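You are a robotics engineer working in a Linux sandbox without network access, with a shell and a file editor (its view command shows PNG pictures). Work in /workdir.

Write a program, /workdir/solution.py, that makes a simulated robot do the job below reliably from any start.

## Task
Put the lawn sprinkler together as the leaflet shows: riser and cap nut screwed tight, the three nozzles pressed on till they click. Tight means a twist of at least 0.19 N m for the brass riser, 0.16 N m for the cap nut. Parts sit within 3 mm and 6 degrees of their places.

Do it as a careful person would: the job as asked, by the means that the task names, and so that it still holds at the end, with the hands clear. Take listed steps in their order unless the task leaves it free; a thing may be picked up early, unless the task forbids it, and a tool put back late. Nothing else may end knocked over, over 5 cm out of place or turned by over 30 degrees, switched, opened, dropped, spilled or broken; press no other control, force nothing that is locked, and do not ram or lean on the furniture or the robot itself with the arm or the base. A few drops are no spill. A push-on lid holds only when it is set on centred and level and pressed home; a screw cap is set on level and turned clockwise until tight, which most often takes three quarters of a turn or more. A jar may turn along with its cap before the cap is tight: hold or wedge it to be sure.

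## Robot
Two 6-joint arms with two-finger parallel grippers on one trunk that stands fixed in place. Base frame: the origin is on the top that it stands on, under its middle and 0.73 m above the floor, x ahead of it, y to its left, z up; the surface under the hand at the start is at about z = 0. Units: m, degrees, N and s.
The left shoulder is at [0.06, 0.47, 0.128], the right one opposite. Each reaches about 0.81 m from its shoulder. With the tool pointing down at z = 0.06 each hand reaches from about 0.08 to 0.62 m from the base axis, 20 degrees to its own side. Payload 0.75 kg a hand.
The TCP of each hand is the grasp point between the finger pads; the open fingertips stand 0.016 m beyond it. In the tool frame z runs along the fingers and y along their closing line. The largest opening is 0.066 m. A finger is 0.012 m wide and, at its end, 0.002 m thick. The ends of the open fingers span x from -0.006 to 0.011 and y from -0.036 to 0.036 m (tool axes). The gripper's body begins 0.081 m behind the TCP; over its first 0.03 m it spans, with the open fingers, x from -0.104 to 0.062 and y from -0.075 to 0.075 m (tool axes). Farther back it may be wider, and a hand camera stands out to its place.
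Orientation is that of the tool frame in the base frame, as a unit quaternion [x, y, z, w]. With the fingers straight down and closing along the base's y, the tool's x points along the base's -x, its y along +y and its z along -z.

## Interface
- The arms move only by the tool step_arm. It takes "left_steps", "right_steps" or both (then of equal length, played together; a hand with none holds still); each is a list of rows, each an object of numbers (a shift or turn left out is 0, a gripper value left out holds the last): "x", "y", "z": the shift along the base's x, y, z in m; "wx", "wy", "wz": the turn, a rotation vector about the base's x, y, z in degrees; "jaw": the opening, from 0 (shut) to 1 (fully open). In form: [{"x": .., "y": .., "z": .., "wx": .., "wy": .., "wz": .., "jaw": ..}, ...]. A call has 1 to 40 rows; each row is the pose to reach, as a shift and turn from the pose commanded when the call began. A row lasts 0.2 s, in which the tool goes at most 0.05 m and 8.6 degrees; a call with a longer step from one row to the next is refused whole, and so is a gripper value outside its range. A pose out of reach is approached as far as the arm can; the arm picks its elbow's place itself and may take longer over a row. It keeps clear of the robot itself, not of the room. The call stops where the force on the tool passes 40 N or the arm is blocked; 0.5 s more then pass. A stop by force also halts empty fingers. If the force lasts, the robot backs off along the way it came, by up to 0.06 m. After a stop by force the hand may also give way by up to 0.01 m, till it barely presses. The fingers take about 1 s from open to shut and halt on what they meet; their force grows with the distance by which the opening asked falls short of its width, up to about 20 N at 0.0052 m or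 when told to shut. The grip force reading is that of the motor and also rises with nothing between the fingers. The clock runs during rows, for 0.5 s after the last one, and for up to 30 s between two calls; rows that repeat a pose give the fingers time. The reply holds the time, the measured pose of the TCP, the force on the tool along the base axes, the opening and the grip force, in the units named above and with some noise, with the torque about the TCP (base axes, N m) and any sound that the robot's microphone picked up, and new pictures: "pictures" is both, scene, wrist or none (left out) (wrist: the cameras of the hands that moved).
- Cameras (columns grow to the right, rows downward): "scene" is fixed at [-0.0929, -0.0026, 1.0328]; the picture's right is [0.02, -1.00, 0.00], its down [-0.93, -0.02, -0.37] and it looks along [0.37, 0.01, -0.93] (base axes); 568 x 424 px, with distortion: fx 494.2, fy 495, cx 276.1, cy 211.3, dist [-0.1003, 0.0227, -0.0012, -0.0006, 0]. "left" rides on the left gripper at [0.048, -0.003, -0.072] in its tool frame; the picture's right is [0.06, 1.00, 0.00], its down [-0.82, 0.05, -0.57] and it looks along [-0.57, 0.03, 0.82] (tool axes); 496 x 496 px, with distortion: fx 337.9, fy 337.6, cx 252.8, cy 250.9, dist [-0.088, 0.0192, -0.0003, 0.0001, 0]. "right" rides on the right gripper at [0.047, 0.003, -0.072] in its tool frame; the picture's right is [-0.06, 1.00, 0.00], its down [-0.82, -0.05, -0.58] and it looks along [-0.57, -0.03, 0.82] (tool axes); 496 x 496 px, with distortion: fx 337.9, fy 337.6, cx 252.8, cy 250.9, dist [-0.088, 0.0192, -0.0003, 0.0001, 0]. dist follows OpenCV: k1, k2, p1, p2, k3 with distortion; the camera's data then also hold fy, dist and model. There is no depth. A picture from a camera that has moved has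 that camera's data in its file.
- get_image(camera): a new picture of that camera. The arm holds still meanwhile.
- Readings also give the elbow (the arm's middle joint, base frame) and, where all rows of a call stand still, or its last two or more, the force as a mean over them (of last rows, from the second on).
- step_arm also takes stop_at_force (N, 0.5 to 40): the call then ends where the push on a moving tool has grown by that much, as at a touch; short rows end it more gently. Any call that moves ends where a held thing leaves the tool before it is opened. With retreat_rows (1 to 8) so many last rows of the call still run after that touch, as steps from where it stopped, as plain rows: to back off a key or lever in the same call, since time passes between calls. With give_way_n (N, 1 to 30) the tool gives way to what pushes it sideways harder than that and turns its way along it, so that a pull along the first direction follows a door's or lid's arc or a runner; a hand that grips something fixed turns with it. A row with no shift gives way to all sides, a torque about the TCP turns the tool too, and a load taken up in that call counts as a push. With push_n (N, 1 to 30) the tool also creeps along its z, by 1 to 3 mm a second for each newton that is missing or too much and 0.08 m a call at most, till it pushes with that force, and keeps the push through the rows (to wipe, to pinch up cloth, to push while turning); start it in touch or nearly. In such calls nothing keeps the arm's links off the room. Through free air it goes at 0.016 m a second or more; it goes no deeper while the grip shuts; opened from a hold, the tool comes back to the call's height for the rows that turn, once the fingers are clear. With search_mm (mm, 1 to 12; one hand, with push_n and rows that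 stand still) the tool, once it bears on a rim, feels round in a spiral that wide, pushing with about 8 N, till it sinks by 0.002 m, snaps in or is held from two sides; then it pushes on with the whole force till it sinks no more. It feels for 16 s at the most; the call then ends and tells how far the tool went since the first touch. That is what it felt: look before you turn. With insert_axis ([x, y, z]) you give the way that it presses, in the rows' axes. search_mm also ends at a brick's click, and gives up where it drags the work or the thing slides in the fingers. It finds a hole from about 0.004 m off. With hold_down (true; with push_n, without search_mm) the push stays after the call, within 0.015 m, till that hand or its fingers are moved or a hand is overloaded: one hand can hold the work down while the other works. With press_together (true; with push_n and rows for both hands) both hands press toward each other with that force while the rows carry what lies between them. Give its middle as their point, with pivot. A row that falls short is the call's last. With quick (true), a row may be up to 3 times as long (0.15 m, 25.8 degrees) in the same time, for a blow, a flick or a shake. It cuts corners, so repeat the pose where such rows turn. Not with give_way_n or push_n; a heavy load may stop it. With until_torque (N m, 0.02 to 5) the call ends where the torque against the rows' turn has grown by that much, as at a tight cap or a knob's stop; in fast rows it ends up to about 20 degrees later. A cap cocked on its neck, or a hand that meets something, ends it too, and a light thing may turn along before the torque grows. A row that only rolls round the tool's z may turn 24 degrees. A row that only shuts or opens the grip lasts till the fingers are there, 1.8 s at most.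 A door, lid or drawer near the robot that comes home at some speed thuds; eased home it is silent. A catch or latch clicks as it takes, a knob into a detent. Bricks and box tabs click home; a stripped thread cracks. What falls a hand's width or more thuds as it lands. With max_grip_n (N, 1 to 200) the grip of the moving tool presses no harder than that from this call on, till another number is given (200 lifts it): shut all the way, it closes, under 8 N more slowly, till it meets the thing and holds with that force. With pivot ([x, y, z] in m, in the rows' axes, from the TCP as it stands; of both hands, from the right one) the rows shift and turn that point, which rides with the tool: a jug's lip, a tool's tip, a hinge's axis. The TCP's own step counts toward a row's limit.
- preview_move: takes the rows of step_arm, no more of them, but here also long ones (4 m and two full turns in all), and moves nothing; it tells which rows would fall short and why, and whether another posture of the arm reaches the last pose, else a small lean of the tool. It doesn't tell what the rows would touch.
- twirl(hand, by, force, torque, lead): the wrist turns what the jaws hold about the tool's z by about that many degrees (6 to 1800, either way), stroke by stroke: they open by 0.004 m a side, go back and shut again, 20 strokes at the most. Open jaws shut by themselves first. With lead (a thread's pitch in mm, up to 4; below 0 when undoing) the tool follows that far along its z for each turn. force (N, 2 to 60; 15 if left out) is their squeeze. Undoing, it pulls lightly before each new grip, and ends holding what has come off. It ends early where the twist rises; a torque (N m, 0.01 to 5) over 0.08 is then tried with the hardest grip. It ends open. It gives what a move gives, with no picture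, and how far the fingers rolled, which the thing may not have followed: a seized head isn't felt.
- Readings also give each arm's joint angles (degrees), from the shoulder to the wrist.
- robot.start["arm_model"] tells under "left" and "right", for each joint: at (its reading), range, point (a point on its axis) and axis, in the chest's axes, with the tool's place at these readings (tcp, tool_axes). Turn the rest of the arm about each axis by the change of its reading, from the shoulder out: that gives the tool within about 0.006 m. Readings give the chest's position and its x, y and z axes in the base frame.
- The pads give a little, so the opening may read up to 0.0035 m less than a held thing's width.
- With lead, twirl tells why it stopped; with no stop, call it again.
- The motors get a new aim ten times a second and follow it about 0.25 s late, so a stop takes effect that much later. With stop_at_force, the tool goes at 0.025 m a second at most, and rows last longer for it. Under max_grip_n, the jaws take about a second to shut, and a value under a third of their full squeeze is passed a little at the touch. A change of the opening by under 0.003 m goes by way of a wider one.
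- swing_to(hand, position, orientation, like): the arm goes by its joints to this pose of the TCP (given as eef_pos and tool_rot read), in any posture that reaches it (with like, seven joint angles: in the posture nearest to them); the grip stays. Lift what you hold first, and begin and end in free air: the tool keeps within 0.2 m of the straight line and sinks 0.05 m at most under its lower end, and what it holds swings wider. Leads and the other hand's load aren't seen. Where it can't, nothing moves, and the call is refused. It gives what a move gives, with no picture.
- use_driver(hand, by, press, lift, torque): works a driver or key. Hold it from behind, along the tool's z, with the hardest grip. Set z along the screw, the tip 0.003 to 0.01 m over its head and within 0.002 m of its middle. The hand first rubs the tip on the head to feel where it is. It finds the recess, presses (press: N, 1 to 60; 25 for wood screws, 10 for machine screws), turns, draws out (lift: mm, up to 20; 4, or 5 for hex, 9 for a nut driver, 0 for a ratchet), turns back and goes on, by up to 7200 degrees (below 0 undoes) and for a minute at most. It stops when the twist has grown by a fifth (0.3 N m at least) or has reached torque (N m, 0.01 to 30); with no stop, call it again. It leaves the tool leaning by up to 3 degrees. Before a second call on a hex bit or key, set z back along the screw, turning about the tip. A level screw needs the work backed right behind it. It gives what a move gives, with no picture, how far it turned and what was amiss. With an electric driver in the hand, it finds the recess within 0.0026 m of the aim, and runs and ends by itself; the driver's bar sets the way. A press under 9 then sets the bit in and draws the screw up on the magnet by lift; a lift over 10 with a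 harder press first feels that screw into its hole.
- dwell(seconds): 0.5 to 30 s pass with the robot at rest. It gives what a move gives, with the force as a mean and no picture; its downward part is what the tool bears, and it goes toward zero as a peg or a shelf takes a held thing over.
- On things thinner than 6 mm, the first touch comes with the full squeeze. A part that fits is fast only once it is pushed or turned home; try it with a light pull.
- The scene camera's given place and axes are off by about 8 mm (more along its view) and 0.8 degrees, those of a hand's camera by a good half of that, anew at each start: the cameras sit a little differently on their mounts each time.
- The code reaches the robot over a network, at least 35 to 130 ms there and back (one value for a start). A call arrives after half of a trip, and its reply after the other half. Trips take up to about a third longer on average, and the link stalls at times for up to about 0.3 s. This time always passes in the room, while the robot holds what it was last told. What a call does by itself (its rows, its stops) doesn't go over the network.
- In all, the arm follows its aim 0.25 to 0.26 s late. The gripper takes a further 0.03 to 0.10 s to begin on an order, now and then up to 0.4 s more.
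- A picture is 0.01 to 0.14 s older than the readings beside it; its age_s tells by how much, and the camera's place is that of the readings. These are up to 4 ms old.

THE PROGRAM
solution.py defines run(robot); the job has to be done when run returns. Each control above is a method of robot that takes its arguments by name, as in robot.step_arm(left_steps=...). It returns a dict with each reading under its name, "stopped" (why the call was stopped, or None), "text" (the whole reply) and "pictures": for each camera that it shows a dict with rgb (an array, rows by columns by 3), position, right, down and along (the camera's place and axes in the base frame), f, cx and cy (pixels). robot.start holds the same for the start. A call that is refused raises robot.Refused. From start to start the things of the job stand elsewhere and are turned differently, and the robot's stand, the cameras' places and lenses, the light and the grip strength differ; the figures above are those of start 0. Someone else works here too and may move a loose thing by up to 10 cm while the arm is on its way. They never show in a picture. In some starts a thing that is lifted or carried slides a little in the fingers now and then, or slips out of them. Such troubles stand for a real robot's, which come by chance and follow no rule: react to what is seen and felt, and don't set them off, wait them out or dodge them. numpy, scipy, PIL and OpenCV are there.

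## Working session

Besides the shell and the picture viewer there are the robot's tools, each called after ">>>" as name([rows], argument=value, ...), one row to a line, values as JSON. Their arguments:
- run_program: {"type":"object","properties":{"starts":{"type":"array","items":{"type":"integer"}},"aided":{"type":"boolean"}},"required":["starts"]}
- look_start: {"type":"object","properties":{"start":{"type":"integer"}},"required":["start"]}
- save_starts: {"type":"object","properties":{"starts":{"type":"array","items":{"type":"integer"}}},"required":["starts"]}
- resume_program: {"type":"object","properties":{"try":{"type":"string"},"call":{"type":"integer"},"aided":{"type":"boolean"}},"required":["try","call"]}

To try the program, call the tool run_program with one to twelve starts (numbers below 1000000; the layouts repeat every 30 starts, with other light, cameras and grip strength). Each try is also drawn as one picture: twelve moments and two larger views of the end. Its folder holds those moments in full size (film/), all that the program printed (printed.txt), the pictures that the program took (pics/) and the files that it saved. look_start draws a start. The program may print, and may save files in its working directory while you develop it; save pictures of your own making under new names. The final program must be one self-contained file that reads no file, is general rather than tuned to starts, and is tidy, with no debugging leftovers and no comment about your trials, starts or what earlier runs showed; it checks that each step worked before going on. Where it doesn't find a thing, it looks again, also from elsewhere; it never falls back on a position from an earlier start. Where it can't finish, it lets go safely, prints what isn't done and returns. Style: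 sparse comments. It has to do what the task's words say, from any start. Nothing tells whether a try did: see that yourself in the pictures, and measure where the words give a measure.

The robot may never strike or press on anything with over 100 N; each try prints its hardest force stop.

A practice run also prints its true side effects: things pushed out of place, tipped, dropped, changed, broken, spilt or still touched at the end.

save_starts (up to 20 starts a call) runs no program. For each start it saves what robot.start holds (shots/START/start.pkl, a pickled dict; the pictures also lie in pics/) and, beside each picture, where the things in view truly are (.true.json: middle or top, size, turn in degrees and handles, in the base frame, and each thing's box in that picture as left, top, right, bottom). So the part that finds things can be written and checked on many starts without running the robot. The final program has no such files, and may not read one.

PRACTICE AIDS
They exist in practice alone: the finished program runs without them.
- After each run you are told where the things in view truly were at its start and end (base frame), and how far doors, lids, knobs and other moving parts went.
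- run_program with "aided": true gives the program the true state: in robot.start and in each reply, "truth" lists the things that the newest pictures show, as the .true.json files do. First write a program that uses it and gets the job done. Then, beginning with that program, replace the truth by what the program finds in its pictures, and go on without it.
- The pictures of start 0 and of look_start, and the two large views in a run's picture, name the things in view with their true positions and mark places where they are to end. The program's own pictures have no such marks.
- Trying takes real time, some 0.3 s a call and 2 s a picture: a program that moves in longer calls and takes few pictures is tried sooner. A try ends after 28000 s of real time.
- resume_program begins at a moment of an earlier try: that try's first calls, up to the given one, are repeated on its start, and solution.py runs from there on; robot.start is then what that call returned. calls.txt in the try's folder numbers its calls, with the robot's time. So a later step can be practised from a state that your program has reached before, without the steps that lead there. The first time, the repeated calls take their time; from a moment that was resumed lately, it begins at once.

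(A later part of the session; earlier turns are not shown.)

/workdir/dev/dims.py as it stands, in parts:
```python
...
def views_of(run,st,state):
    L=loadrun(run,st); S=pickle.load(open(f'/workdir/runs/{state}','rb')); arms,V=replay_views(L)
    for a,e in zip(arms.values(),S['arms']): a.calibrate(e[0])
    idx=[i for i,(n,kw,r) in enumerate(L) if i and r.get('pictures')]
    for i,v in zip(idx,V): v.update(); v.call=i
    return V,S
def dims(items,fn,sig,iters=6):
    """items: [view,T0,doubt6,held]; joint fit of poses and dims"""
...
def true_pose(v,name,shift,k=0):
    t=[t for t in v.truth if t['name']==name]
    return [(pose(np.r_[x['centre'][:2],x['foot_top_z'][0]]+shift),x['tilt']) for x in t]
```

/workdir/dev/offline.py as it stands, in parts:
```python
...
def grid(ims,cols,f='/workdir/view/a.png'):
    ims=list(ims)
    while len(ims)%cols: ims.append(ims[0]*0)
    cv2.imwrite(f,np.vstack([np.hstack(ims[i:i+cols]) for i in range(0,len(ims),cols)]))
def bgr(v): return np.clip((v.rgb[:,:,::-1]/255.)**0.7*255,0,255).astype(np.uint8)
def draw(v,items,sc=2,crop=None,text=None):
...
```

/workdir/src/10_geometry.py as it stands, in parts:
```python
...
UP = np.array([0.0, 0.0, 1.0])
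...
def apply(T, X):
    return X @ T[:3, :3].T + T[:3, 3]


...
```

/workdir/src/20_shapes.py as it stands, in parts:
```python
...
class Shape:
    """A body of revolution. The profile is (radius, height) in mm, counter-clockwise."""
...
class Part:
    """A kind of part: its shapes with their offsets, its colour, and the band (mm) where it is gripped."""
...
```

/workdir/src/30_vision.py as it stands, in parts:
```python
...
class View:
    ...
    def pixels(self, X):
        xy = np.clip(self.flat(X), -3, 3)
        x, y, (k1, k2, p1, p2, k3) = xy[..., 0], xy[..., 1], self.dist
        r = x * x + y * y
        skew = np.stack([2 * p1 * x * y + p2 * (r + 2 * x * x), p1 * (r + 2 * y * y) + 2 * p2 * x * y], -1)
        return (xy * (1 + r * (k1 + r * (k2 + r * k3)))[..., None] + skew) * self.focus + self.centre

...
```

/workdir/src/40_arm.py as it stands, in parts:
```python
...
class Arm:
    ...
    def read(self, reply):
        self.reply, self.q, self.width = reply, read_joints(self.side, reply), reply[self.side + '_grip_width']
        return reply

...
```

```bash
cd /workdir; cat dev/aided.py dev/common.py dev/exp9.py dev/hooks.py dev/build.sh
```

```text
class Job(Hands):
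    def measure(self, thing, view):
        T, share = fit([view], thing.part, thing.pose, (6, 6, 1, .5, .5, 10), fine=(22, 14, 8, 5, 3, 2))
        self.note('loose', view, thing.part, T, share, thing.pose); thing.pose = T

    def foot(self, view):
        f = self.bench.fitted[0]
        if self.load: view.hidden = view.hidden | view.cover([apply(view.tool @ self.hold, self.load.part.points)], 6)
        T, share = fit([view], FOOT, f.pose, (3, 3, 1, .15, .15, 1), (12,), (6, 3, 2, 2))
        self.note('foot', view, FOOT, T, share, f.pose)
        return T

    def setup(self, robot):
        f = np.array(robot.truth['grey work board'][0]['centre']); f[2] = BOARD
        self.bench.centre = f; self.bench.fitted = [Thing(FOOT, pose(f))]
        S, tips = [], {}; self.survey = []
        for arm in self.arms: arm.synchronise(); show(arm, 'sync')
        for arm in sorted(self.arms, key=lambda a: -norm(a.base - f)):
            V = []
            for spin, lean, d in ((0, 30, .27), (-85, 0, .25), (0, 0, .25), (85, 0, .25)):
                v = self.look_at(arm, f + UP * .015, d, spin, lean)
                if v is None: log('no view', spin); continue
                T, s = fit([v], FOOT, pose(f), (30, 30, 30, 6, 6, 1), (60, 40, 20, 10), (8, 5, 3, 2, 2)); self.note('cal', v, FOOT, T, s, pose(f))
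                S.append((arm, v.q, inv(v.camera) @ T)); V.append(v)
            tips[arm] = find_fingers(V)
            f2, mis = calibrate(self.arms, S, tips, f); log('cal', f2 * 1e3, mis, arm.errors * np.r_[[1] * 6, [1e3] * 3, 1, 1, 1, [1e3] * 3])
            for x, y in ((0.45, .12), (0.42, .36), (0.2, .3), (0.18, .1)):
                self.look_at(arm, np.array([x, y * np.sign(arm.base[1]), 0]), 0.36); show(arm, 'view')
        self.shift = f2 - f
        self.bench.centre = f2; self.bench.fitted = [Thing(FOOT, pose(f2))]
        seen = {}
        for n, kw, rep in LOG:
            for t in rep.get('truth') or []: seen[t['name'], tuple(np.round(np.array(t['centre'][:2]) * 70))] = t
        for part in (SCREEN, RISER, BUSH, ROTOR, NUT, NOZZLE):
            for (n, _), t in seen.items():
                if n == TRUE[part]:
                    p = np.r_[t['centre'][:2], t['foot_top_z'][0]] + self.shift
                    if part is ROTOR:
                        p += rot(z=t['yaw'] - 44) @ [-.003, -.0155, 0]
                    if not any(o.part is part and norm(o.pose[:3, 3] - p) < .01 for o in self.bench.loose):
                        self.bench.loose.append(Thing(part, pose(p, rot(z=t['yaw'] - 44 + 26.4)))); log(n, t)

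    def tell(self, *parts):
        log('   TRUE', [(t['name'], t['centre'], t['foot_top_z'], t['yaw'], t['tilt']) for p in parts for t in self.robot.truth.get(TRUE[p], []) if norm(np.array(t['centre'][:2]) - self.bench.centre[:2]) < .12])

    def sight(self, view):
        F = self.foot(view); shift = (F[:3, 3] - self.bench.fitted[0].pose[:3, 3]) * [1, 1, 0]
        for t in self.bench.fitted: t.pose = pose(shift) @ t.pose
        return self.bench.fitted[0].pose[:3, 3]

    def spigot(self, view, k):
        rotor = [t for t in self.bench.fitted if t.part is ROTOR][0]
        if self.load: view.hidden = view.hidden | view.cover([apply(view.tool @ self.hold, self.load.part.points)], 3)
        T, share = fit([view], ROTOR, rotor.pose, (.5, .5, .5, .3, .3, 4), fine=(16, 10, 6, 4, 2.5, 2)); self.note('rotor', view, ROTOR, T, share, rotor.pose)
        rotor.pose = T; guess = T @ pose(SPIGOTS[k])
        T, share = fit([view], SPIGOT, guess, (1, 1, .3, .3, .3, 1), fine=(6, 4, 2.5, 2)); self.note('spigot', view, SPIGOT, T, share, guess)
        return T[:3, 3]

    def fetch(self, part, place, entry, leans=(0, 10, 20, 30), thing=None):
        best = []
        for thing in [t for t in self.bench.loose if t.part is part]:
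          for arm in self.arms:
            for lean in leans:
                grip = grip_frame(part, lean, len(leans) == 1)
                c2, s2 = self.best_put(arm, part, place, grip, entry + .02, self.bench.fitted)
                if c2 < np.inf:
                    c1, s1 = self.best_pick(arm, thing, grip); best.append((c1 + c2 + lean / 10, arm.side, lean, s1, s2, arm, grip, thing))
        best.sort(key=lambda b: b[0]); log(part.name, [b[:5] for b in best[:3]])
        cost, _, lean, s1, s2, arm, grip, thing = best[0]
        if cost == np.inf: raise Failure('no plan')
        self.take(arm, thing, grip, s1)
        self.travel(arm, raised(spun(place, s2 - s1), entry + .035) @ inv(self.hold))
        return arm

    def seat(self, arm, target, entry, need):
        part = self.load.part; point = None
        for attempt in range(4):
            view = arm.look(); T = self.inspect(arm, view); point = target(view)
            arm.approach(upright(T, point + UP * (entry + .018)) @ inv(self.hold), self.hold[:3, 3], side=2.5, tries=1)
            view = arm.look(); T = self.inspect(arm, view); point = target(view)
            goal, tip = upright(T, point) @ inv(self.hold), self.hold[:3, 3]
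            arm.approach(raised(goal, entry + .005), tip, side=.6)
            arm.sink(goal, tip); show(arm, 'sunk')
            view = arm.look(); T = self.inspect(arm, view); self.tell(part, FOOT)
            log('   SEAT', (T[:3, 3] - point) * 1e3, 'tilt', tilt(T[:3, 2]))
            if T[2, 3] - point[2] < need and tilt(T[:3, 2]) < 4: return
            arm.line(raised(arm.tool(), point[2] + entry + .03 - T[2, 3]))
        raise Failure('not seated')

def show(arm, tag):
    r = arm.reply; s = arm.side
    log(tag, 'tcp', arm.tool()[:3, 3] * 1e3, 'q6 %.1f' % arm.q[5], 'F', r[s + '_ft_force'], 'Tz %.3f' % (np.array(r[s + '_ft_torque']) @ arm.tool()[:3, 2]), 'w %.1f' % (arm.width * 1e3), 'lag', arm.lag, 'sag', arm.sag, 't', r['time_s'], r['stopped'] or '')

def truth(robot, arm, *names):
    v = arm.look()
    log('   TRUE', [(t['name'], t['centre'], t['foot_top_z'], t['yaw'], t['tilt']) for n in names for t in robot.truth.get(n, [])])
    return v

def run(robot):
    job = Job(robot); job.robot = robot; restore(job, '/workdir/runs/016_start7/state_grip0.pkl'); arm = job.arms[1]
    arm.command = spun(arm.command, -arm.lag[5] + 1.9)
    log('twist', arm.twist()); arm.roll(-1.9)
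    riser = job.release(arm, .07); F = job.bench.fitted[0].pose; riser.pose = raised(F, .0316); job.bench.fitted.append(riser)
    v = arm.look(); job.sight(v); T, s = fit([v], RISER, riser.pose, (1, 1, 3, .3, .3, 1), fine=(10, 6, 4, 2)); job.note('fitted', v, RISER, T, s, riser.pose); job.tell(RISER, FOOT)
    checkpoint(job, 'riser')
    for part, z, need in ((BUSH, .0616, .02), (ROTOR, .0737, .02)):
        entry = .1106 - z
        arm = job.fetch(part, raised(job.bench.fitted[0].pose, z), entry)
        job.seat(arm, lambda v: job.sight(v) + UP * z, entry, need)
        t = job.release(arm, .06); job.bench.fitted.append(t); v = arm.look(); job.sight(v); job.tell(part, FOOT)
        t.pose = upright(t.pose, job.bench.fitted[0].pose[:3, 3] + UP * z)
        T, s = fit([v], part, t.pose, (1, 1, 3, .3, .3, 5), fine=(10, 6, 4, 2)); job.note('fitted', v, part, T, s, t.pose)
        checkpoint(job, part.name[-4:])
    z = .105
    arm = job.fetch(NUT, raised(job.bench.fitted[0].pose, z), .1106 - z, (0,))
    checkpoint(job, 'nut_over')
    job.seat(arm, lambda v: job.sight(v) + UP * z, .1106 - z, .0045)
    checkpoint(job, 'nut_on')

LIMIT = 700


# ================= dev only =================
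import pickle, sys, os, time
np.set_printoptions(precision=2, suppress=True, linewidth=200)
LOG = []; OUT = open('out.txt', 'w'); NOTES = []


class Rec:
    def __init__(s, robot):
        s.r = robot; s.start = robot.start; s.Refused = robot.Refused; LOG.append(('start', None, robot.start)); s.truth = {}
        s.keep(robot.start)
    def keep(s, rep):
        for name in {t['name'] for t in rep.get('truth') or []}:
            s.truth[name] = [t for t in rep['truth'] if t['name'] == name]
    def __getattr__(s, name):
        def f(**kw):
            rep = getattr(s.r, name)(**kw); LOG.append((name, kw, rep)); s.keep(rep)
            t = rep.get('text', '')
            extra = [l for l in t.split('\n') if l and not l.startswith(('time_s', 'left_', 'right_', 'chest', 'left joints', 'right joints', 'truth', 'taken'))]
            if extra and 'pictures' not in kw: log('   text:', ' | '.join(extra)[:600])
            return rep
        return f


def log(*a):
    print(f'[{len(LOG) - 1}]', *[round(x, 4) if isinstance(x, float) else x for x in a], file=OUT, flush=True)


def _note(self, tag, view, part, T, share, guess=None):
    d = difference(T, guess) * [1e3, 1e3, 1e3, 1, 1, 1] if guess is not None else ''
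    log(tag, part.name, 'share %.2f' % share, 'pos', T[:3, 3] * 1e3, 'tilt %.1f' % tilt(T[:3, 2]), 'moved', d)
    sc = 3; im = np.clip((view.rgb[:, :, ::-1] / 255.) ** 0.7 * 255, 0, 255).astype(np.uint8)
    im = cv2.resize(im, None, fx=sc, fy=sc, interpolation=cv2.INTER_CUBIC)
    eye = apply(inv(T), view.eye); X, t, o = part.edges(eye, norm(eye) / 338 * 4); uv = view.pixels(apply(T, X))
    for q, k in zip(uv, o): cv2.circle(im, tuple(np.round(((q + .5) * sc - .5) * 16).astype(int)), 22, (0, 255, 0) if k else (255, 0, 255), -1, cv2.LINE_AA, 4)
    uv = np.clip(uv, 0, 495); c = (uv.min(0) + uv.max(0)) / 2; r = np.ptp(uv, axis=0).max() / 2 + 22
    im = cv2.resize(cv2.getRectSubPix(im, (int(r * 2 * sc),) * 2, tuple(c * sc)), (260, 260), interpolation=cv2.INTER_AREA)
    cv2.putText(im, f'{len(LOG) - 1} {tag} {share:.2f}', (3, 13), 0, 0.45, (0, 255, 255), 1); NOTES.append(im)


def _trace(self, goal, tip, way):
    e = self.miss(goal, tip); u = rot(z=-self.q[0]); left = -e[:3] @ way
    log('   step left %.1f' % (left * 1e3), 'side', (u @ (e[:3] + left * way))[:2] * 1e3, 'turn', u @ e[3:])


Arm.trace = _trace
Hands.note = _note
Hands.log = staticmethod(log)
PARTS = {p.name: p for p in (FOOT, SCREEN, RISER, BUSH, ROTOR, NUT, NOZZLE)}
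TRUE = {FOOT: 'sprinkler foot', SCREEN: 'grit screen', RISER: 'brass riser', BUSH: 'bearing bush', ROTOR: 'three-arm rotor', NUT: 'cap nut', NOZZLE: 'arm nozzle'}


def checkpoint(job, tag):
    st = dict(arms=[(a.errors, a.sag, a.command) for a in job.arms], out=[a.side for a in job.out], centre=job.bench.centre,
              loose=[(t.part.name, t.pose) for t in job.bench.loose], fitted=[(t.part.name, t.pose) for t in job.bench.fitted],
              load=job.load and (job.load.part.name, job.load.pose), hold=job.hold, extra=getattr(job, 'extra', None))
    pickle.dump(st, open(f'state_{tag}.pkl', 'wb')); log('CHECKPOINT', tag)


def restore(job, path):
    st = pickle.load(open(path, 'rb'))
    for a, (e, l, c) in zip(job.arms, st['arms']): a.calibrate(e); a.sag = l; a.command = c
    job.out = [a for a in job.arms if a.side in st['out']]; job.bench.centre = st['centre']
    job.bench.loose = [Thing(PARTS[n], T) for n, T in st['loose']]; job.bench.fitted = [Thing(PARTS[n], T) for n, T in st['fitted']]
    job.load = st['load'] and Thing(PARTS[st['load'][0]], st['load'][1]); job.hold = st['hold']; job.extra = st['extra']


def _finish():
    pickle.dump(LOG, open('log.pkl', 'wb'))
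    ims = list(NOTES)
    if ims:
        while len(ims) % 7: ims.append(ims[0] * 0)
        cv2.imwrite('notes.png', np.vstack([np.hstack(ims[i:i + 7]) for i in range(0, len(ims), 7)]))


_inner_run = run


def run(robot):
    import threading, signal, traceback
    def late(*a): raise KeyboardInterrupt('watchdog')
    try:
        signal.signal(signal.SIGALRM, late); signal.alarm(int(LIMIT))
    except Exception as e:
        print('no alarm', e)
    def kill():
        threading.Event().wait(LIMIT + 45); sys.stdout.flush(); os._exit(3)
    threading.Thread(target=kill, daemon=True).start()
    t0 = time.time()
    try:
        _inner_run(Rec(robot))
    except BaseException:
        log(traceback.format_exc()); print(traceback.format_exc()[-700:])
    finally:
        print('calls', len(LOG), 'real %.0f' % (time.time() - t0), 'cpu %.0f' % time.process_time()); _finish()
#!/bin/bash
cd /workdir; cat src/[1-6]*.py "$@" dev/hooks.py > solution.py; python3 -m py_compile solution.py
```

```bash
cd /workdir; cat dev/offline.py dev/dims.py dev/mock.py dev/exp8.py; ls runs shots tools view | head -120; cat runs/017_start7/out.txt | grep -v "step left" | tail -50
```

```text
import pickle,glob,sys,os,json,time
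import numpy as np
np.set_printoptions(precision=4, suppress=True, linewidth=170)
for f in sorted(glob.glob('/workdir/src/*.py')): exec(compile(open(f).read(),f,'exec'))
def loadrun(run,start): return pickle.load(open(glob.glob(f'/workdir/runs/{run}_start{start}/log.pkl')[0],'rb'))
class Fake:
    def __init__(s,start): s.start=start
def replay_views(L,arms=None):
    arms=arms or {h:Arm(Fake(L[0][2]),h) for h in SHOULDER}; out=[]
    for n,kw,r in L[1:]:
        if 'left_eef_pos' in r:
            for h,a in arms.items(): a.q=read_joints(h,r); a.width=r[h+'_grip_width']
        for c,p in (r.get('pictures') or {}).items():
            if c in arms: v=View(arms[c],p); v.truth=r.get('truth'); out.append(v)
    return arms,out
def grid(ims,cols,f='/workdir/view/a.png'):
    ims=list(ims)
    while len(ims)%cols: ims.append(ims[0]*0)
    cv2.imwrite(f,np.vstack([np.hstack(ims[i:i+cols]) for i in range(0,len(ims),cols)]))
def bgr(v): return np.clip((v.rgb[:,:,::-1]/255.)**0.7*255,0,255).astype(np.uint8)
def draw(v,items,sc=2,crop=None,text=None):
    im=cv2.resize(bgr(v),None,fx=sc,fy=sc,interpolation=cv2.INTER_CUBIC); U=[]
    for part,T in items:
        eye=apply(inv(T),v.eye); X,t,o=part.edges(eye,norm(eye)/338*4); uv=v.pixels(apply(T,X)); U.append(uv)
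        for q,k in zip(uv,o): cv2.circle(im,tuple(np.round(((q+.5)*sc-.5)*16).astype(int)),16,(0,255,0) if k else (255,0,255),-1,cv2.LINE_AA,4)
    if crop:
        uv=np.clip(U[0],0,495); c=(uv.min(0)+uv.max(0))/2; r=np.ptp(uv,axis=0).max()/2+14
        im=cv2.resize(cv2.getRectSubPix(im,(int(r*2*sc),int(r*2*sc)),tuple(c*sc)),(crop,crop),interpolation=cv2.INTER_AREA)
    if text: cv2.putText(im,text,(3,13),0,0.42,(0,255,255),1)
    return im
exec(open('/workdir/dev/offline.py').read())
import inspect
def views_of(run,st,state):
    L=loadrun(run,st); S=pickle.load(open(f'/workdir/runs/{state}','rb')); arms,V=replay_views(L)
    for a,e in zip(arms.values(),S['arms']): a.calibrate(e[0])
    idx=[i for i,(n,kw,r) in enumerate(L) if i and r.get('pictures')]
    for i,v in zip(idx,V): v.update(); v.call=i
    return V,S
def dims(items,fn,sig,iters=6):
    """items: [view,T0,doubt6,held]; joint fit of poses and dims"""
    par={k:v.default for k,v in inspect.signature(fn).parameters.items()}; p0=dict(par); keys=list(sig); Ts=[it[1] for it in items]
    for it in range(iters):
        part=fn(**par); H=np.diag([1/sig[k]**2 for k in keys]); b=np.array([(p0[k]-par[k])/sig[k]**2 for k in keys]); sh=[]
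        for n,(v,T0,doubt,held) in enumerate(items):
            T,s=fit([v],part,T0,doubt,fine=(12,8,5,3,2,2),held=held); Ts[n]=T; sh.append(s)
            eye=apply(inv(T),v.eye); sp=norm(eye)/338*4; X,t,o=part.edges(eye,sp); W=apply(T,X); keep=v.shows(W)|held
            uv,nr=v.across(W,t@T[:3,:3].T); reach=4 if it<iters-2 else 2.5
            off,cl=edge_offsets(v.log*np.where(v.hidden&(not held),np.float32('nan'),np.float32(1))[...,None],uv,nr,o,reach); w=cl*keep/(1+(off/(reach*.4))**2)**2
            moves=[*np.eye(3),*(np.radians(np.cross(a,W-T[:3,3])) for a in np.eye(3))]
            for k in keys:
                q=dict(par); q[k]+=.05; P2=fn(**q); d=np.zeros_like(X)
                offs=np.array([o_ for _,o_ in part.pieces]); own=np.argmin(norm(X[:,None,:2]-offs[:,:2],axis=2),1)
                for j,((s1,o1),(s2,o2)) in enumerate(zip(part.pieces,P2.pieces)):
                    m=own==j; Y=X[m]-o1; rz=np.c_[norm(Y[:,:2],axis=1),Y[:,2]]
                    f=np.clip(((rz[:,None]-s1.profile)*s1.sides).sum(2)/(s1.sides**2).sum(1).clip(1e-12),0,1); dist=norm(s1.profile+s1.sides*f[...,None]-rz[:,None],axis=2); i=dist.argmin(1); f=f[np.arange(len(i)),i][:,None]
                    e=(s2.profile+0)[i]+s2.sides[i]*f-s1.profile[i]-s1.sides[i]*f
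                    d[m]=(np.c_[unit(Y[:,:2])*e[:,:1],e[:,1]]+o2-o1)/.05
                moves.append(d@T[:3,:3].T*1e3)
            J=np.stack([((v.pixels(W+1e-5*m)-uv)*nr).sum(1)*1e5 for m in moves],1); J[:,6:]*=1e-3
            spread=np.array(doubt)*np.repeat([MM,1],3); A=J.T@(J*w[:,None]); bb=J.T@(w*off); A[:6,:6]+=np.diag(spread**-2.); bb[:6]+=difference(T0,T)/spread**2
            G=A[6:,:6]@inv(A[:6,:6]); H=H+A[6:,6:]-G@A[:6,6:]; b=b+bb[6:]-G@bb[:6]
        for k,d in zip(keys,np.linalg.solve(H,b)): par[k]+=d
    print({k:(round(float(par[k]),2),round(float(s),2)) for k,s in zip(keys,np.sqrt(np.diag(inv(H))))}); part=fn(**par)
    for (v,T0,d,h),T,s in zip(items,Ts,sh): print(v.call,'%.2f'%s,(difference(T,T0)*[1e3,1e3,1e3,1,1,1]).round(2))
    return part,Ts
def true_pose(v,name,shift,k=0):
    t=[t for t in v.truth if t['name']==name]
    return [(pose(np.r_[x['centre'][:2],x['foot_top_z'][0]]+shift),x['tilt']) for x in t]
import sys, pickle, json, os, numpy as np
os.makedirs('/tmp/mock',exist_ok=True); os.chdir('/tmp/mock')
src=open('/workdir/solution.py').read()
class Mock:
    class Refused(Exception): pass
    def __init__(s,n,g):
        s.g=g; s.start=pickle.load(open(f'/workdir/shots/{n}/start.pkl','rb')); s.start['truth']=sum([json.load(open(f'/workdir/shots/{n}/pics/000_{c}.true.json'))['things'] for c in('scene','left','right')],[])
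        s.cur=dict(s.start); s.n=0; s.t=0; s.q={h:g['read_joints'](h,s.start) for h in('left','right')}; s.c={h:g['chain'](q)[0] for h,q in s.q.items()}
    def step_arm(s,**kw):
        from scipy.spatial.transform import Rotation as Rot
        g=s.g; s.n+=1; s.cur=dict(s.cur,stopped=None,text='')
        for h in('left','right'):
            rows=kw.get(h+'_steps')
            if not rows: continue
            assert len(rows)<=40; s.t+=.5+.2*len(rows); T0=s.c[h]; q=s.q[h]
            for r in rows:
                T=g['pose'](T0[:3,3]+[r.get(k,0) for k in 'xyz'],g['rot'](*[r.get(k,0) for k in('wx','wy','wz')])@T0[:3,:3])
                d=g['difference'](T,s.c[h]); assert np.linalg.norm(d[:3])<.05 and np.linalg.norm(d[3:])<(24 if np.linalg.norm(d[:3])<1e-6 else 8.6),d; s.c[h]=T
                c=g['joints_for'](T); q=np.clip(q,c-g['friction'](c),c+g['friction'](c))
                if 'jaw' in r: s.cur[h+'_grip_width']=r['jaw']*.066 if r['jaw']>0 else s.cur[h+'_grip_width']-.017
            s.q[h]=q; T=g['chain'](q)[0]; s.cur[h+'_eef_pos']=list(T[:3,3]+g['SHOULDER'][h]); s.cur[h+'_tool_rot']=list(Rot.from_matrix(T[:3,:3]).as_quat())
            s.cur[h+'_joint angles']=list(np.insert(q*([-1,1,1,-1,1,-1] if h=='left' else 1),2,0))
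        return s.cur
    def __getattr__(s,k): return lambda **kw: s.cur
for n in sys.argv[1:]:
    g={}; exec(compile(src,'/workdir/solution.py','exec'),g)
    real=g['fit']
    g['fit']=lambda views,part,guess,*a,**k:(real(views,part,guess,*a,**k),(guess,.9))[1]
    g['find_fingers']=lambda V:np.linalg.inv(V[0].arm.mount)[:3,3]
    m=Mock(int(n),g); g['run'](m); print('MOCK',n,m.n,'calls',m.t,'s')
def run(robot):
    job = Job(robot); job.robot = robot; job.setup(robot); checkpoint(job, 'setup')
    arm, place = job.bring(SCREEN, raised(job.bench.fitted[0].pose, .0435 - .0174), BOARD + .0435)
    log('left', job.lower(arm, place))
    job.bench.fitted.append(job.release(arm)); truth(robot, arm, 'grit screen', 'sprinkler foot')
    checkpoint(job, 'screen')
    arm, place = job.bring(RISER, raised(job.bench.fitted[0].pose, .033), BOARD + .0435, (0,))
    job.extra = (arm.side, place); checkpoint(job, 'riser_over')
    log('left', job.lower(arm, place, .004)); v = truth(robot, arm, 'brass riser', 'sprinkler foot'); job.inspect(arm, v); job.foot(v)
    checkpoint(job, 'riser_on')

LIMIT = 700
runs:
002_start1
004_start0
005_start0
006_start0
007_start0
007_start7
007_start9
008_start0
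008_start2
008_start7
008_start9
009_start16
009_start7
010_start0
010_start7
011_start7
012_start7
013_start7
014_start18
014_start7
015_start7
016_start7
017_start7

shots:
0
1
10
11
12
13
14
15
16
17
18
19
2
20
21
22
23
24
25
26
27
28
29
3
4
5
6
7
8
9

tools:
base.py
dog.py
kin.py
kin0.py
mock.py
mont.py
sheet.py
vis.py

view:
a.png
m0.png
m1.png
m2.png
m3.png
m4.png
[58] foot foot share 0.00 pos [364.73 -70.48  12.  ] tilt 0.0 moved [0. 0. 0. 0. 0. 0.]
[63] held rotor share 0.37 pos [364.83 -71.58 141.3 ] tilt 0.7 moved [-0.01 -0.13 -0.09 -0.12 -0.05 -0.07]
[63] foot foot share 0.00 pos [364.73 -70.48  12.  ] tilt 0.0 moved [0. 0. 0. 0. 0. 0.]
[70] sunk tcp [364.41 -70.27 141.02] q6 1.4 F [2.5, -4.3, 0.4] Tz -0.013 w 34.5 lag [-0.08  0.01  0.15  0.02 -0.07 -0.1 ] sag [-0.01 -1.28 -0.75 -0.2   0.1   0.2 ] t 318.0 
[71] held rotor share 0.38 pos [364.33 -70.28 110.64] tilt 0.6 moved [-0.24  0.29 -0.18  1.19  0.53 -0.15]
[71]    TRUE [('three-arm rotor', [0.375, -0.061, 0.123], [0.11, 0.136], -14.0, 0), ('sprinkler foot', [0.383, -0.071, 0.034], [0.012, 0.056], -90.0, 0)]
[71]    SEAT [-0.4   0.2  24.94] tilt 0.6259
[73] held rotor share 0.37 pos [364.38 -69.88 151.36] tilt 0.6 moved [ 0.07 -0.06  0.14 -0.22 -0.24  0.07]
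[73] foot foot share 0.00 pos [364.73 -70.48  12.  ] tilt 0.0 moved [0. 0. 0. 0. 0. 0.]
[84] held rotor share 0.38 pos [362.66 -69.05 143.15] tilt 0.1 moved [ 0.05 -0.01 -0.02 -0.09  0.13 -0.16]
[84] foot foot share 0.00 pos [364.73 -70.48  12.  ] tilt 0.0 moved [0. 0. 0. 0. 0. 0.]
[101] sunk tcp [364.51 -69.75 116.25] q6 1.3 F [9.7, -19.6, 4.5] Tz 0.028 w 34.5 lag [ 0.13 -0.53  0.37  0.04 -0.34  0.13] sag [-0.02 -1.28 -0.8  -0.15  0.02  0.12] t 344.0 
[102] held rotor share 0.36 pos [364.65 -69.85  85.87] tilt 0.3 moved [-0.07  0.23 -0.08  0.41 -0.02  0.02]
[102]    TRUE [('three-arm rotor', [0.375, -0.061, 0.098], [0.085, 0.111], -13.0, 0), ('sprinkler foot', [0.383, -0.071, 0.034], [0.012, 0.056], -90.0, 0)]
[102]    SEAT [-0.08  0.63  0.17] tilt 0.2886
[105] foot foot share 0.60 pos [364.43 -70.62  11.95] tilt 0.0 moved [-0.3  -0.14 -0.05 -0.01  0.03  0.  ]
[105]    TRUE [('three-arm rotor', [0.375, -0.061, 0.098], [0.085, 0.111], -13.0, 0), ('sprinkler foot', [0.383, -0.071, 0.034], [0.012, 0.056], -90.0, 0)]
[105] fitted rotor share 0.60 pos [364.58 -70.47  85.4 ] tilt 0.1 moved [ 0.15  0.14 -0.3  -0.05 -0.11  0.08]
[105] CHECKPOINT otor
[105] cap nut [(np.float64(2.0049189940372165), 'right', 0, 45, 60)]
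[108] loose cap nut share 0.84 pos [ 284.43 -185.21   12.83] tilt 0.0 moved [ 0.36 -0.27  0.83  0.   -0.01  0.  ]
[112] at grasp [ 0.4  -0.59  0.94  0.15  0.15  0.21]
[114] gripped 0.0291 19.9
[116] held cap nut share 0.85 pos [ 283.37 -185.64   45.71] tilt 0.6 moved [-0.28 -0.42  0.81  0.17 -0.4  -0.  ]
[117] CHECKPOINT nut_over
[118] held cap nut share 0.82 pos [365.2  -72.54 154.74] tilt 0.3 moved [-0.68 -0.89  1.3   0.37 -0.2   0.  ]
[118] foot foot share 0.57 pos [364.77 -70.52  12.35] tilt 0.0 moved [0.34 0.1  0.35 0.01 0.01 0.  ]
[121] held cap nut share 0.89 pos [364.88 -70.71 139.9 ] tilt 1.0 moved [ 0.06  0.12 -0.23 -0.4   0.27 -0.  ]
[121] foot foot share 0.57 pos [364.75 -70.78  12.16] tilt 0.0 moved [-0.02 -0.27  0.16  0.01 -0.01 -0.  ]
[131] sunk tcp [365.65 -69.68 138.7 ] q6 -6.8 F [8.5, 11.2, 7.6] Tz -0.013 w 28.8 lag [-0.1  -0.07  0.91 -0.21 -0.85  0.22] sag [-0.07 -1.36 -0.3   0.46 -0.11 -0.39] t 378.3 
[132] held cap nut share 0.91 pos [364.51 -71.71 123.49] tilt 1.1 moved [-0.43 -0.72  0.03  0.12 -0.08  0.  ]
[132]    TRUE [('cap nut', [0.364, -0.071, 0.132], [0.121, 0.143], 32.0, 0), ('sprinkler foot', [0.383, -0.071, 0.034], [0.012, 0.056], -90.0, 0)]
[132]    SEAT [-0.25 -0.93  6.49] tilt 1.0878
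[134] held cap nut share 0.87 pos [361.51 -74.67 129.02] tilt 1.8 moved [ 0.31  0.73 -1.71  0.01 -0.06  0.  ]
[134] foot foot share 0.58 pos [357.79 -78.84  17.28] tilt 0.0 moved [-6.96 -8.06  5.28 -0.02 -0.01  0.  ]
[135]    text: stops so far: 1, the hardest at 40 N | stopped in row 1 (right hand): the force on the tool passed its limit at 40 N (the readings are from after the stop); the commanded pose is now the measured one
[135] Traceback (most recent call last):
  File "solution.py", line 1057, in run
    _inner_run(Rec(robot))
    ~~~~~~~~~~^^^^^^^^^^^^
  File "solution.py", line 962, in run
    job.seat(arm, lambda v: job.sight(v) + UP * z, .1106 - z, .0045)
    ~~~~~~~~^^^^^^^^^^^^^^^^^^^^^^^^^^^^^^^^^^^^^^^^^^^^^^^^^^^^^^^^
  File "solution.py", line 933, in seat
    arm.approach(upright(T, point + UP * (entry + .018)) @ inv(self.hold), self.hold[:3, 3], side=2.5, tries=1)
    ~~~~~~~~~~~~^^^^^^^^^^^^^^^^^^^^^^^^^^^^^^^^^^^^^^^^^^^^^^^^^^^^^^^^^^^^^^^^^^^^^^^^^^^^^^^^^^^^^^^^^^^^^^^
  File "solution.py", line 540, in approach
    raise Failure('the hand met something: ' + self.reply['stopped'])
<run_path>.Failure: the hand met something: stopped in row 1 (right hand): the force on the tool passed its limit at 40 N (the readings are from after the stop); the commanded pose is now the measured one
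```

View /workdir/start0/pics/000_scene.png

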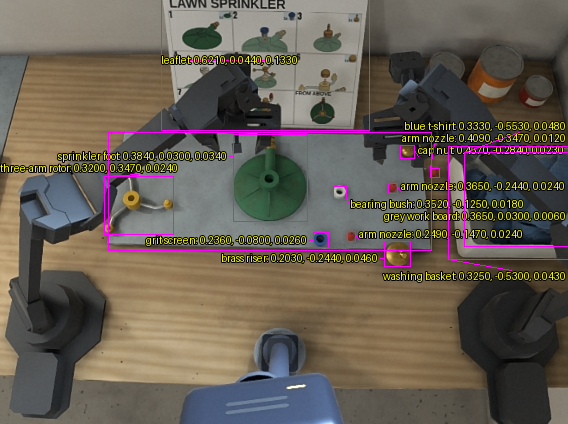

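```bash
cd /workdir; cat > /tmp/n1.py <<'E'
exec(open('/workdir/dev/dims.py').read())
V,S=views_of('017',7,'017_start7/state_nut_over.pkl')
ims=[]
for v in V:
    if v.call in (108,116,118,121,132):
        for T,t in true_pose(v,'cap nut',np.zeros(3)):
            print(v.call,T[:3,3],[x for x in v.truth if x['name']=='cap nut'])
            uv=v.pixels(apply(T,UP*.011)); 
            im=cv2.resize(cv2.getRectSubPix(bgr(v),(170,170),tuple(uv)),None,fx=3,fy=3,interpolation=cv2.INTER_CUBIC); ims.append(im)
grid(ims,3)
E
python3 /tmp/n1.py
```

```text
108 [ 0.283 -0.185  0.012] [{'name': 'cap nut', 'centre': [0.283, -0.185, 0.023], 'size': [0.03, 0.03, 0.022], 'yaw': 23.0, 'tilt': 0, 'foot_top_z': [0.012, 0.035]}]
116 [ 0.282 -0.185  0.044] [{'name': 'cap nut', 'centre': [0.282, -0.185, 0.055], 'size': [0.03, 0.03, 0.022], 'yaw': 23.0, 'tilt': 0, 'foot_top_z': [0.044, 0.067]}]
118 [ 0.365 -0.071  0.151] [{'name': 'cap nut', 'centre': [0.365, -0.071, 0.163], 'size': [0.03, 0.03, 0.022], 'yaw': 33.0, 'tilt': 1, 'foot_top_z': [0.151, 0.175]}]
121 [ 0.364 -0.069  0.137] [{'name': 'cap nut', 'centre': [0.364, -0.069, 0.149], 'size': [0.03, 0.03, 0.022], 'yaw': 33.0, 'tilt': 1, 'foot_top_z': [0.137, 0.16]}]
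132 [ 0.364 -0.071  0.121] [{'name': 'cap nut', 'centre': [0.364, -0.071, 0.132], 'size': [0.03, 0.03, 0.022], 'yaw': 32.0, 'tilt': 0, 'foot_top_z': [0.121, 0.143]}]
```

View /workdir/view/a.png

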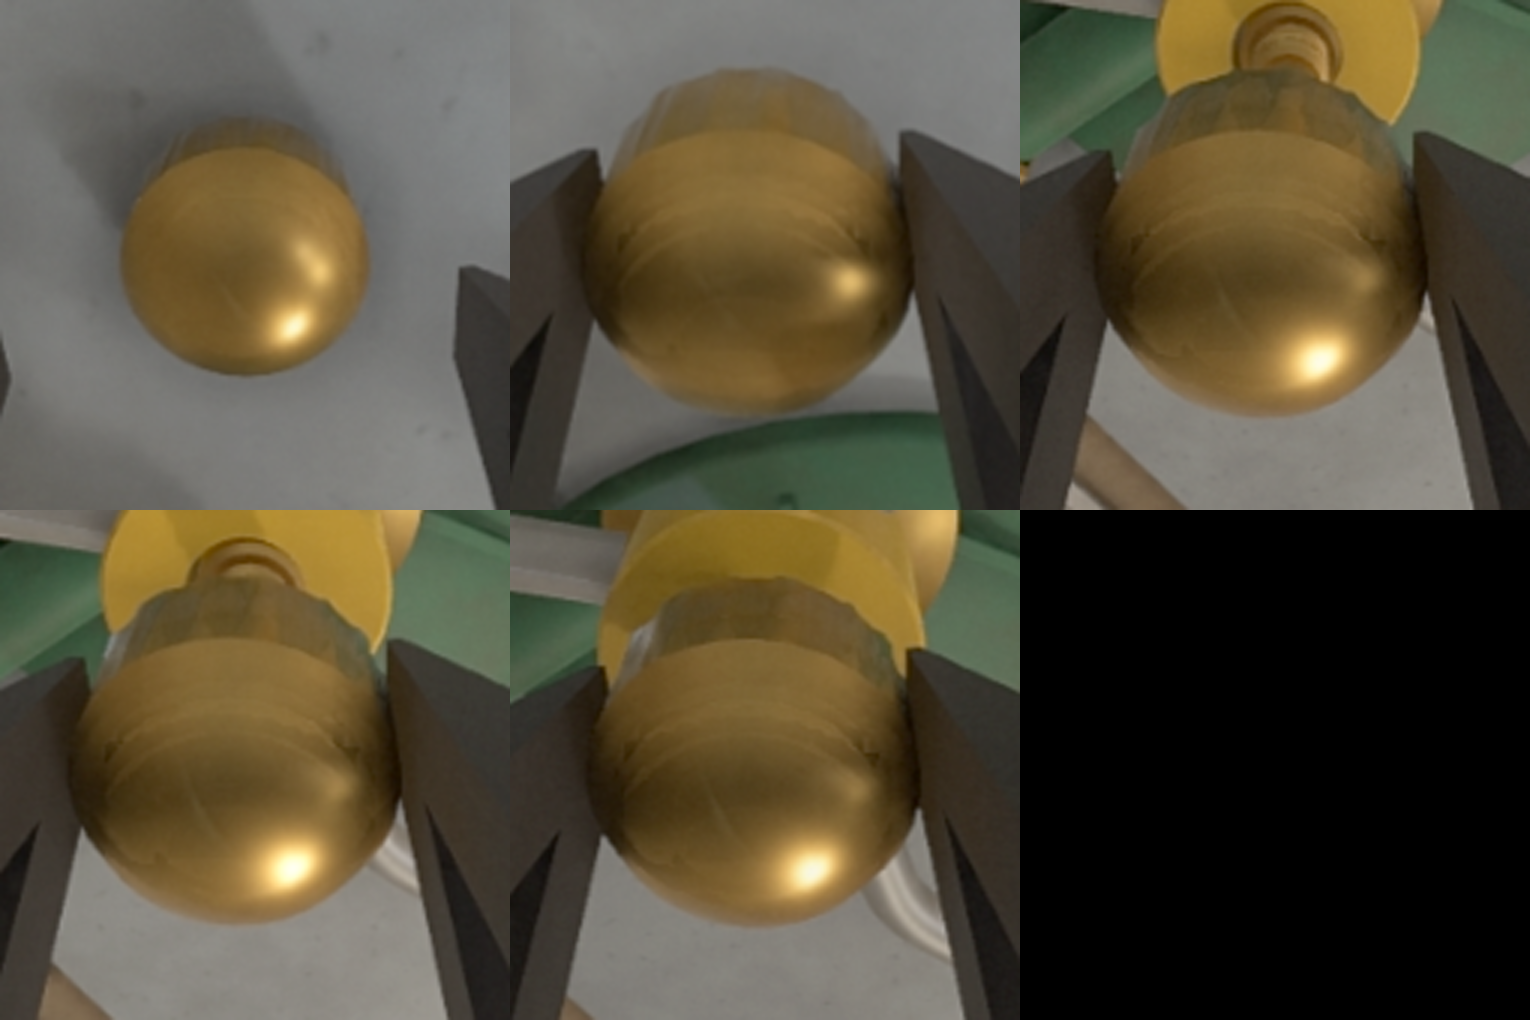

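```bash
cd /workdir; cat > /tmp/n2.py <<'E'
exec(open('/workdir/dev/dims.py').read())
V,S=views_of('017',7,'017_start7/state_nut_over.pkl')
def nut(r=15.,h=13.,H=22.4,r0=15.):
    a=np.radians([15,30,45,60,75])
    return Part('cap nut','brass',Shape([(6,0),(r0,0),(r,h),*zip(r*np.cos(a),h+(H-h)*np.sin(a)),(0,H),(0,12),(6,12)],(0,2),(10,)),(2,13))
items=[]
zs={108:.0122,116:.0443,118:.1518,121:.1374,132:.1208}
for v in V:
    if v.call in zs:
        T,t=true_pose(v,'cap nut',np.zeros(3))[0]; T[2,3]=zs[v.call]
        items.append([v,T,(1.5,1.5,.5,.5,.5,1),v.call!=108])
part,Ts=dims(items,nut,dict(r=.5,h=2,H=.4,r0=.5))
grid([draw(it[0],[(part,T)],3,400) for it,T in zip(items,Ts)],3)
E
python3 /tmp/n2.py
```

```text
{'r': (14.82, 0.06), 'h': (13.01, 0.27), 'H': (22.29, 0.24), 'r0': (14.55, 0.11)}
108 0.70 [ 0.89 -0.69  0.08  0.06  0.03  0.  ]
116 0.70 [ 1.81 -0.39 -0.28  0.23  0.06 -0.  ]
118 0.56 [ 1.57 -0.16 -0.25 -0.21  0.11  0.  ]
121 0.64 [ 1.29 -0.96  0.5   0.01  0.12 -0.  ]
132 0.65 [ 1.74  0.25 -0.01 -0.14 -0.09  0.  ]
```

View /workdir/view/a.png

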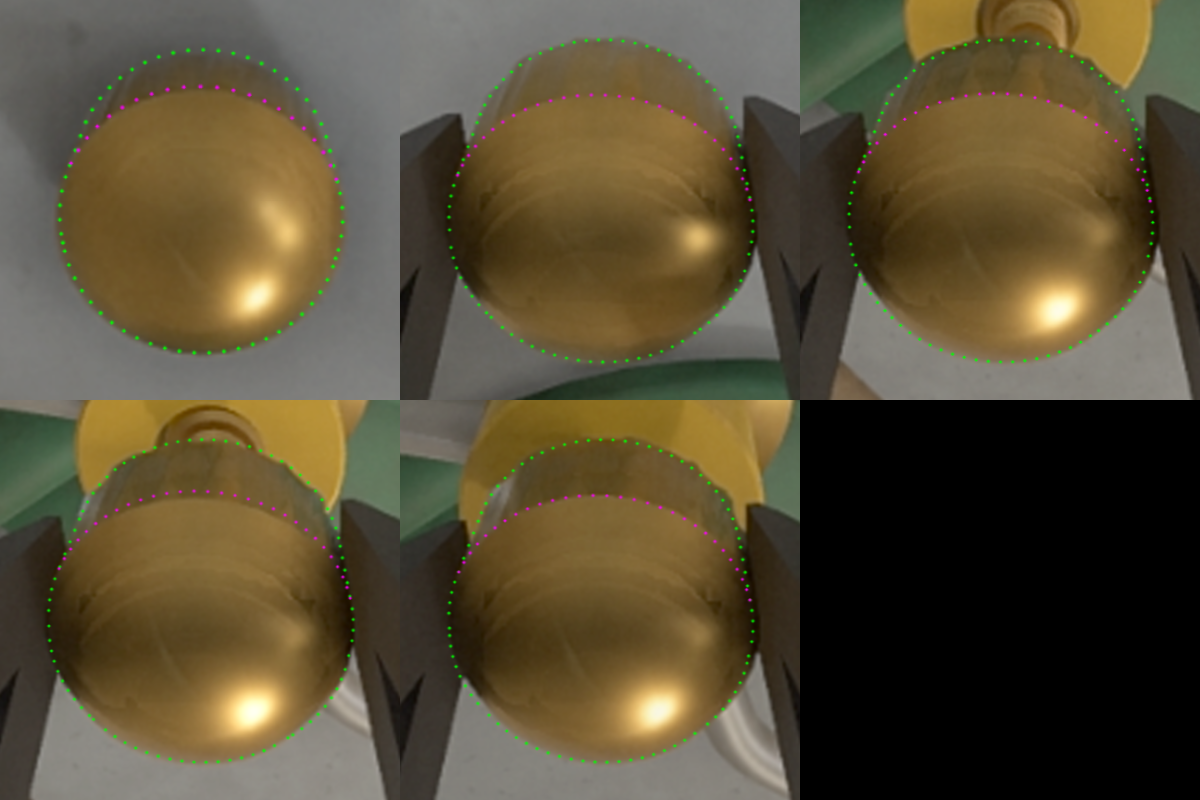

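```bash
cd /workdir; cat > /tmp/n2.py <<'E'
exec(open('/workdir/dev/dims.py').read())
V,S=views_of('017',7,'017_start7/state_nut_over.pkl')
def nut(r=14.8,h=13.,H=22.3,r0=14.6,r1=13.6,r2=11.3,z3=20.8):
    return Part('cap nut','brass',Shape([(6,0),(r0,0),(r,h),(r1,16),(r2,18.6),(7,z3),(0,H),(0,12),(6,12)],(0,2),(8,)),(2,13))
items=[]
zs={108:.0122,116:.0443,118:.1518,121:.1374,132:.1208}
for v in V:
    if v.call in zs:
        T,t=true_pose(v,'cap nut',np.zeros(3))[0]; T[2,3]=zs[v.call]
        items.append([v,T,(1.,1.,.5,.7,.7,1),v.call!=108])
part,Ts=dims(items,nut,dict(r=.5,h=2,H=.3,r0=.5,r1=1,r2=1,z3=1),8)
grid([draw(it[0],[(part,T)],3,400) for it,T in zip(items,Ts)],3)
E
python3 /tmp/n2.py
```

```text
{'r': (14.88, 0.06), 'h': (14.1, 0.24), 'H': (22.3, 0.3), 'r0': (13.89, 0.12), 'r1': (13.8, 0.16), 'r2': (12.3, 0.14), 'z3': (20.8, 1.0)}
108 0.84 [ 0.94 -0.65  0.08  0.17 -0.15  0.  ]
116 0.83 [ 1.12 -0.99  0.21 -0.18  0.24 -0.  ]
118 0.69 [ 1.   -0.45 -0.04 -0.22  0.23  0.  ]
121 0.69 [ 1.56 -0.76 -0.19 -0.4   0.42  0.  ]
132 0.69 [ 1.11  0.07  0.05 -0.01 -0.03 -0.  ]
```

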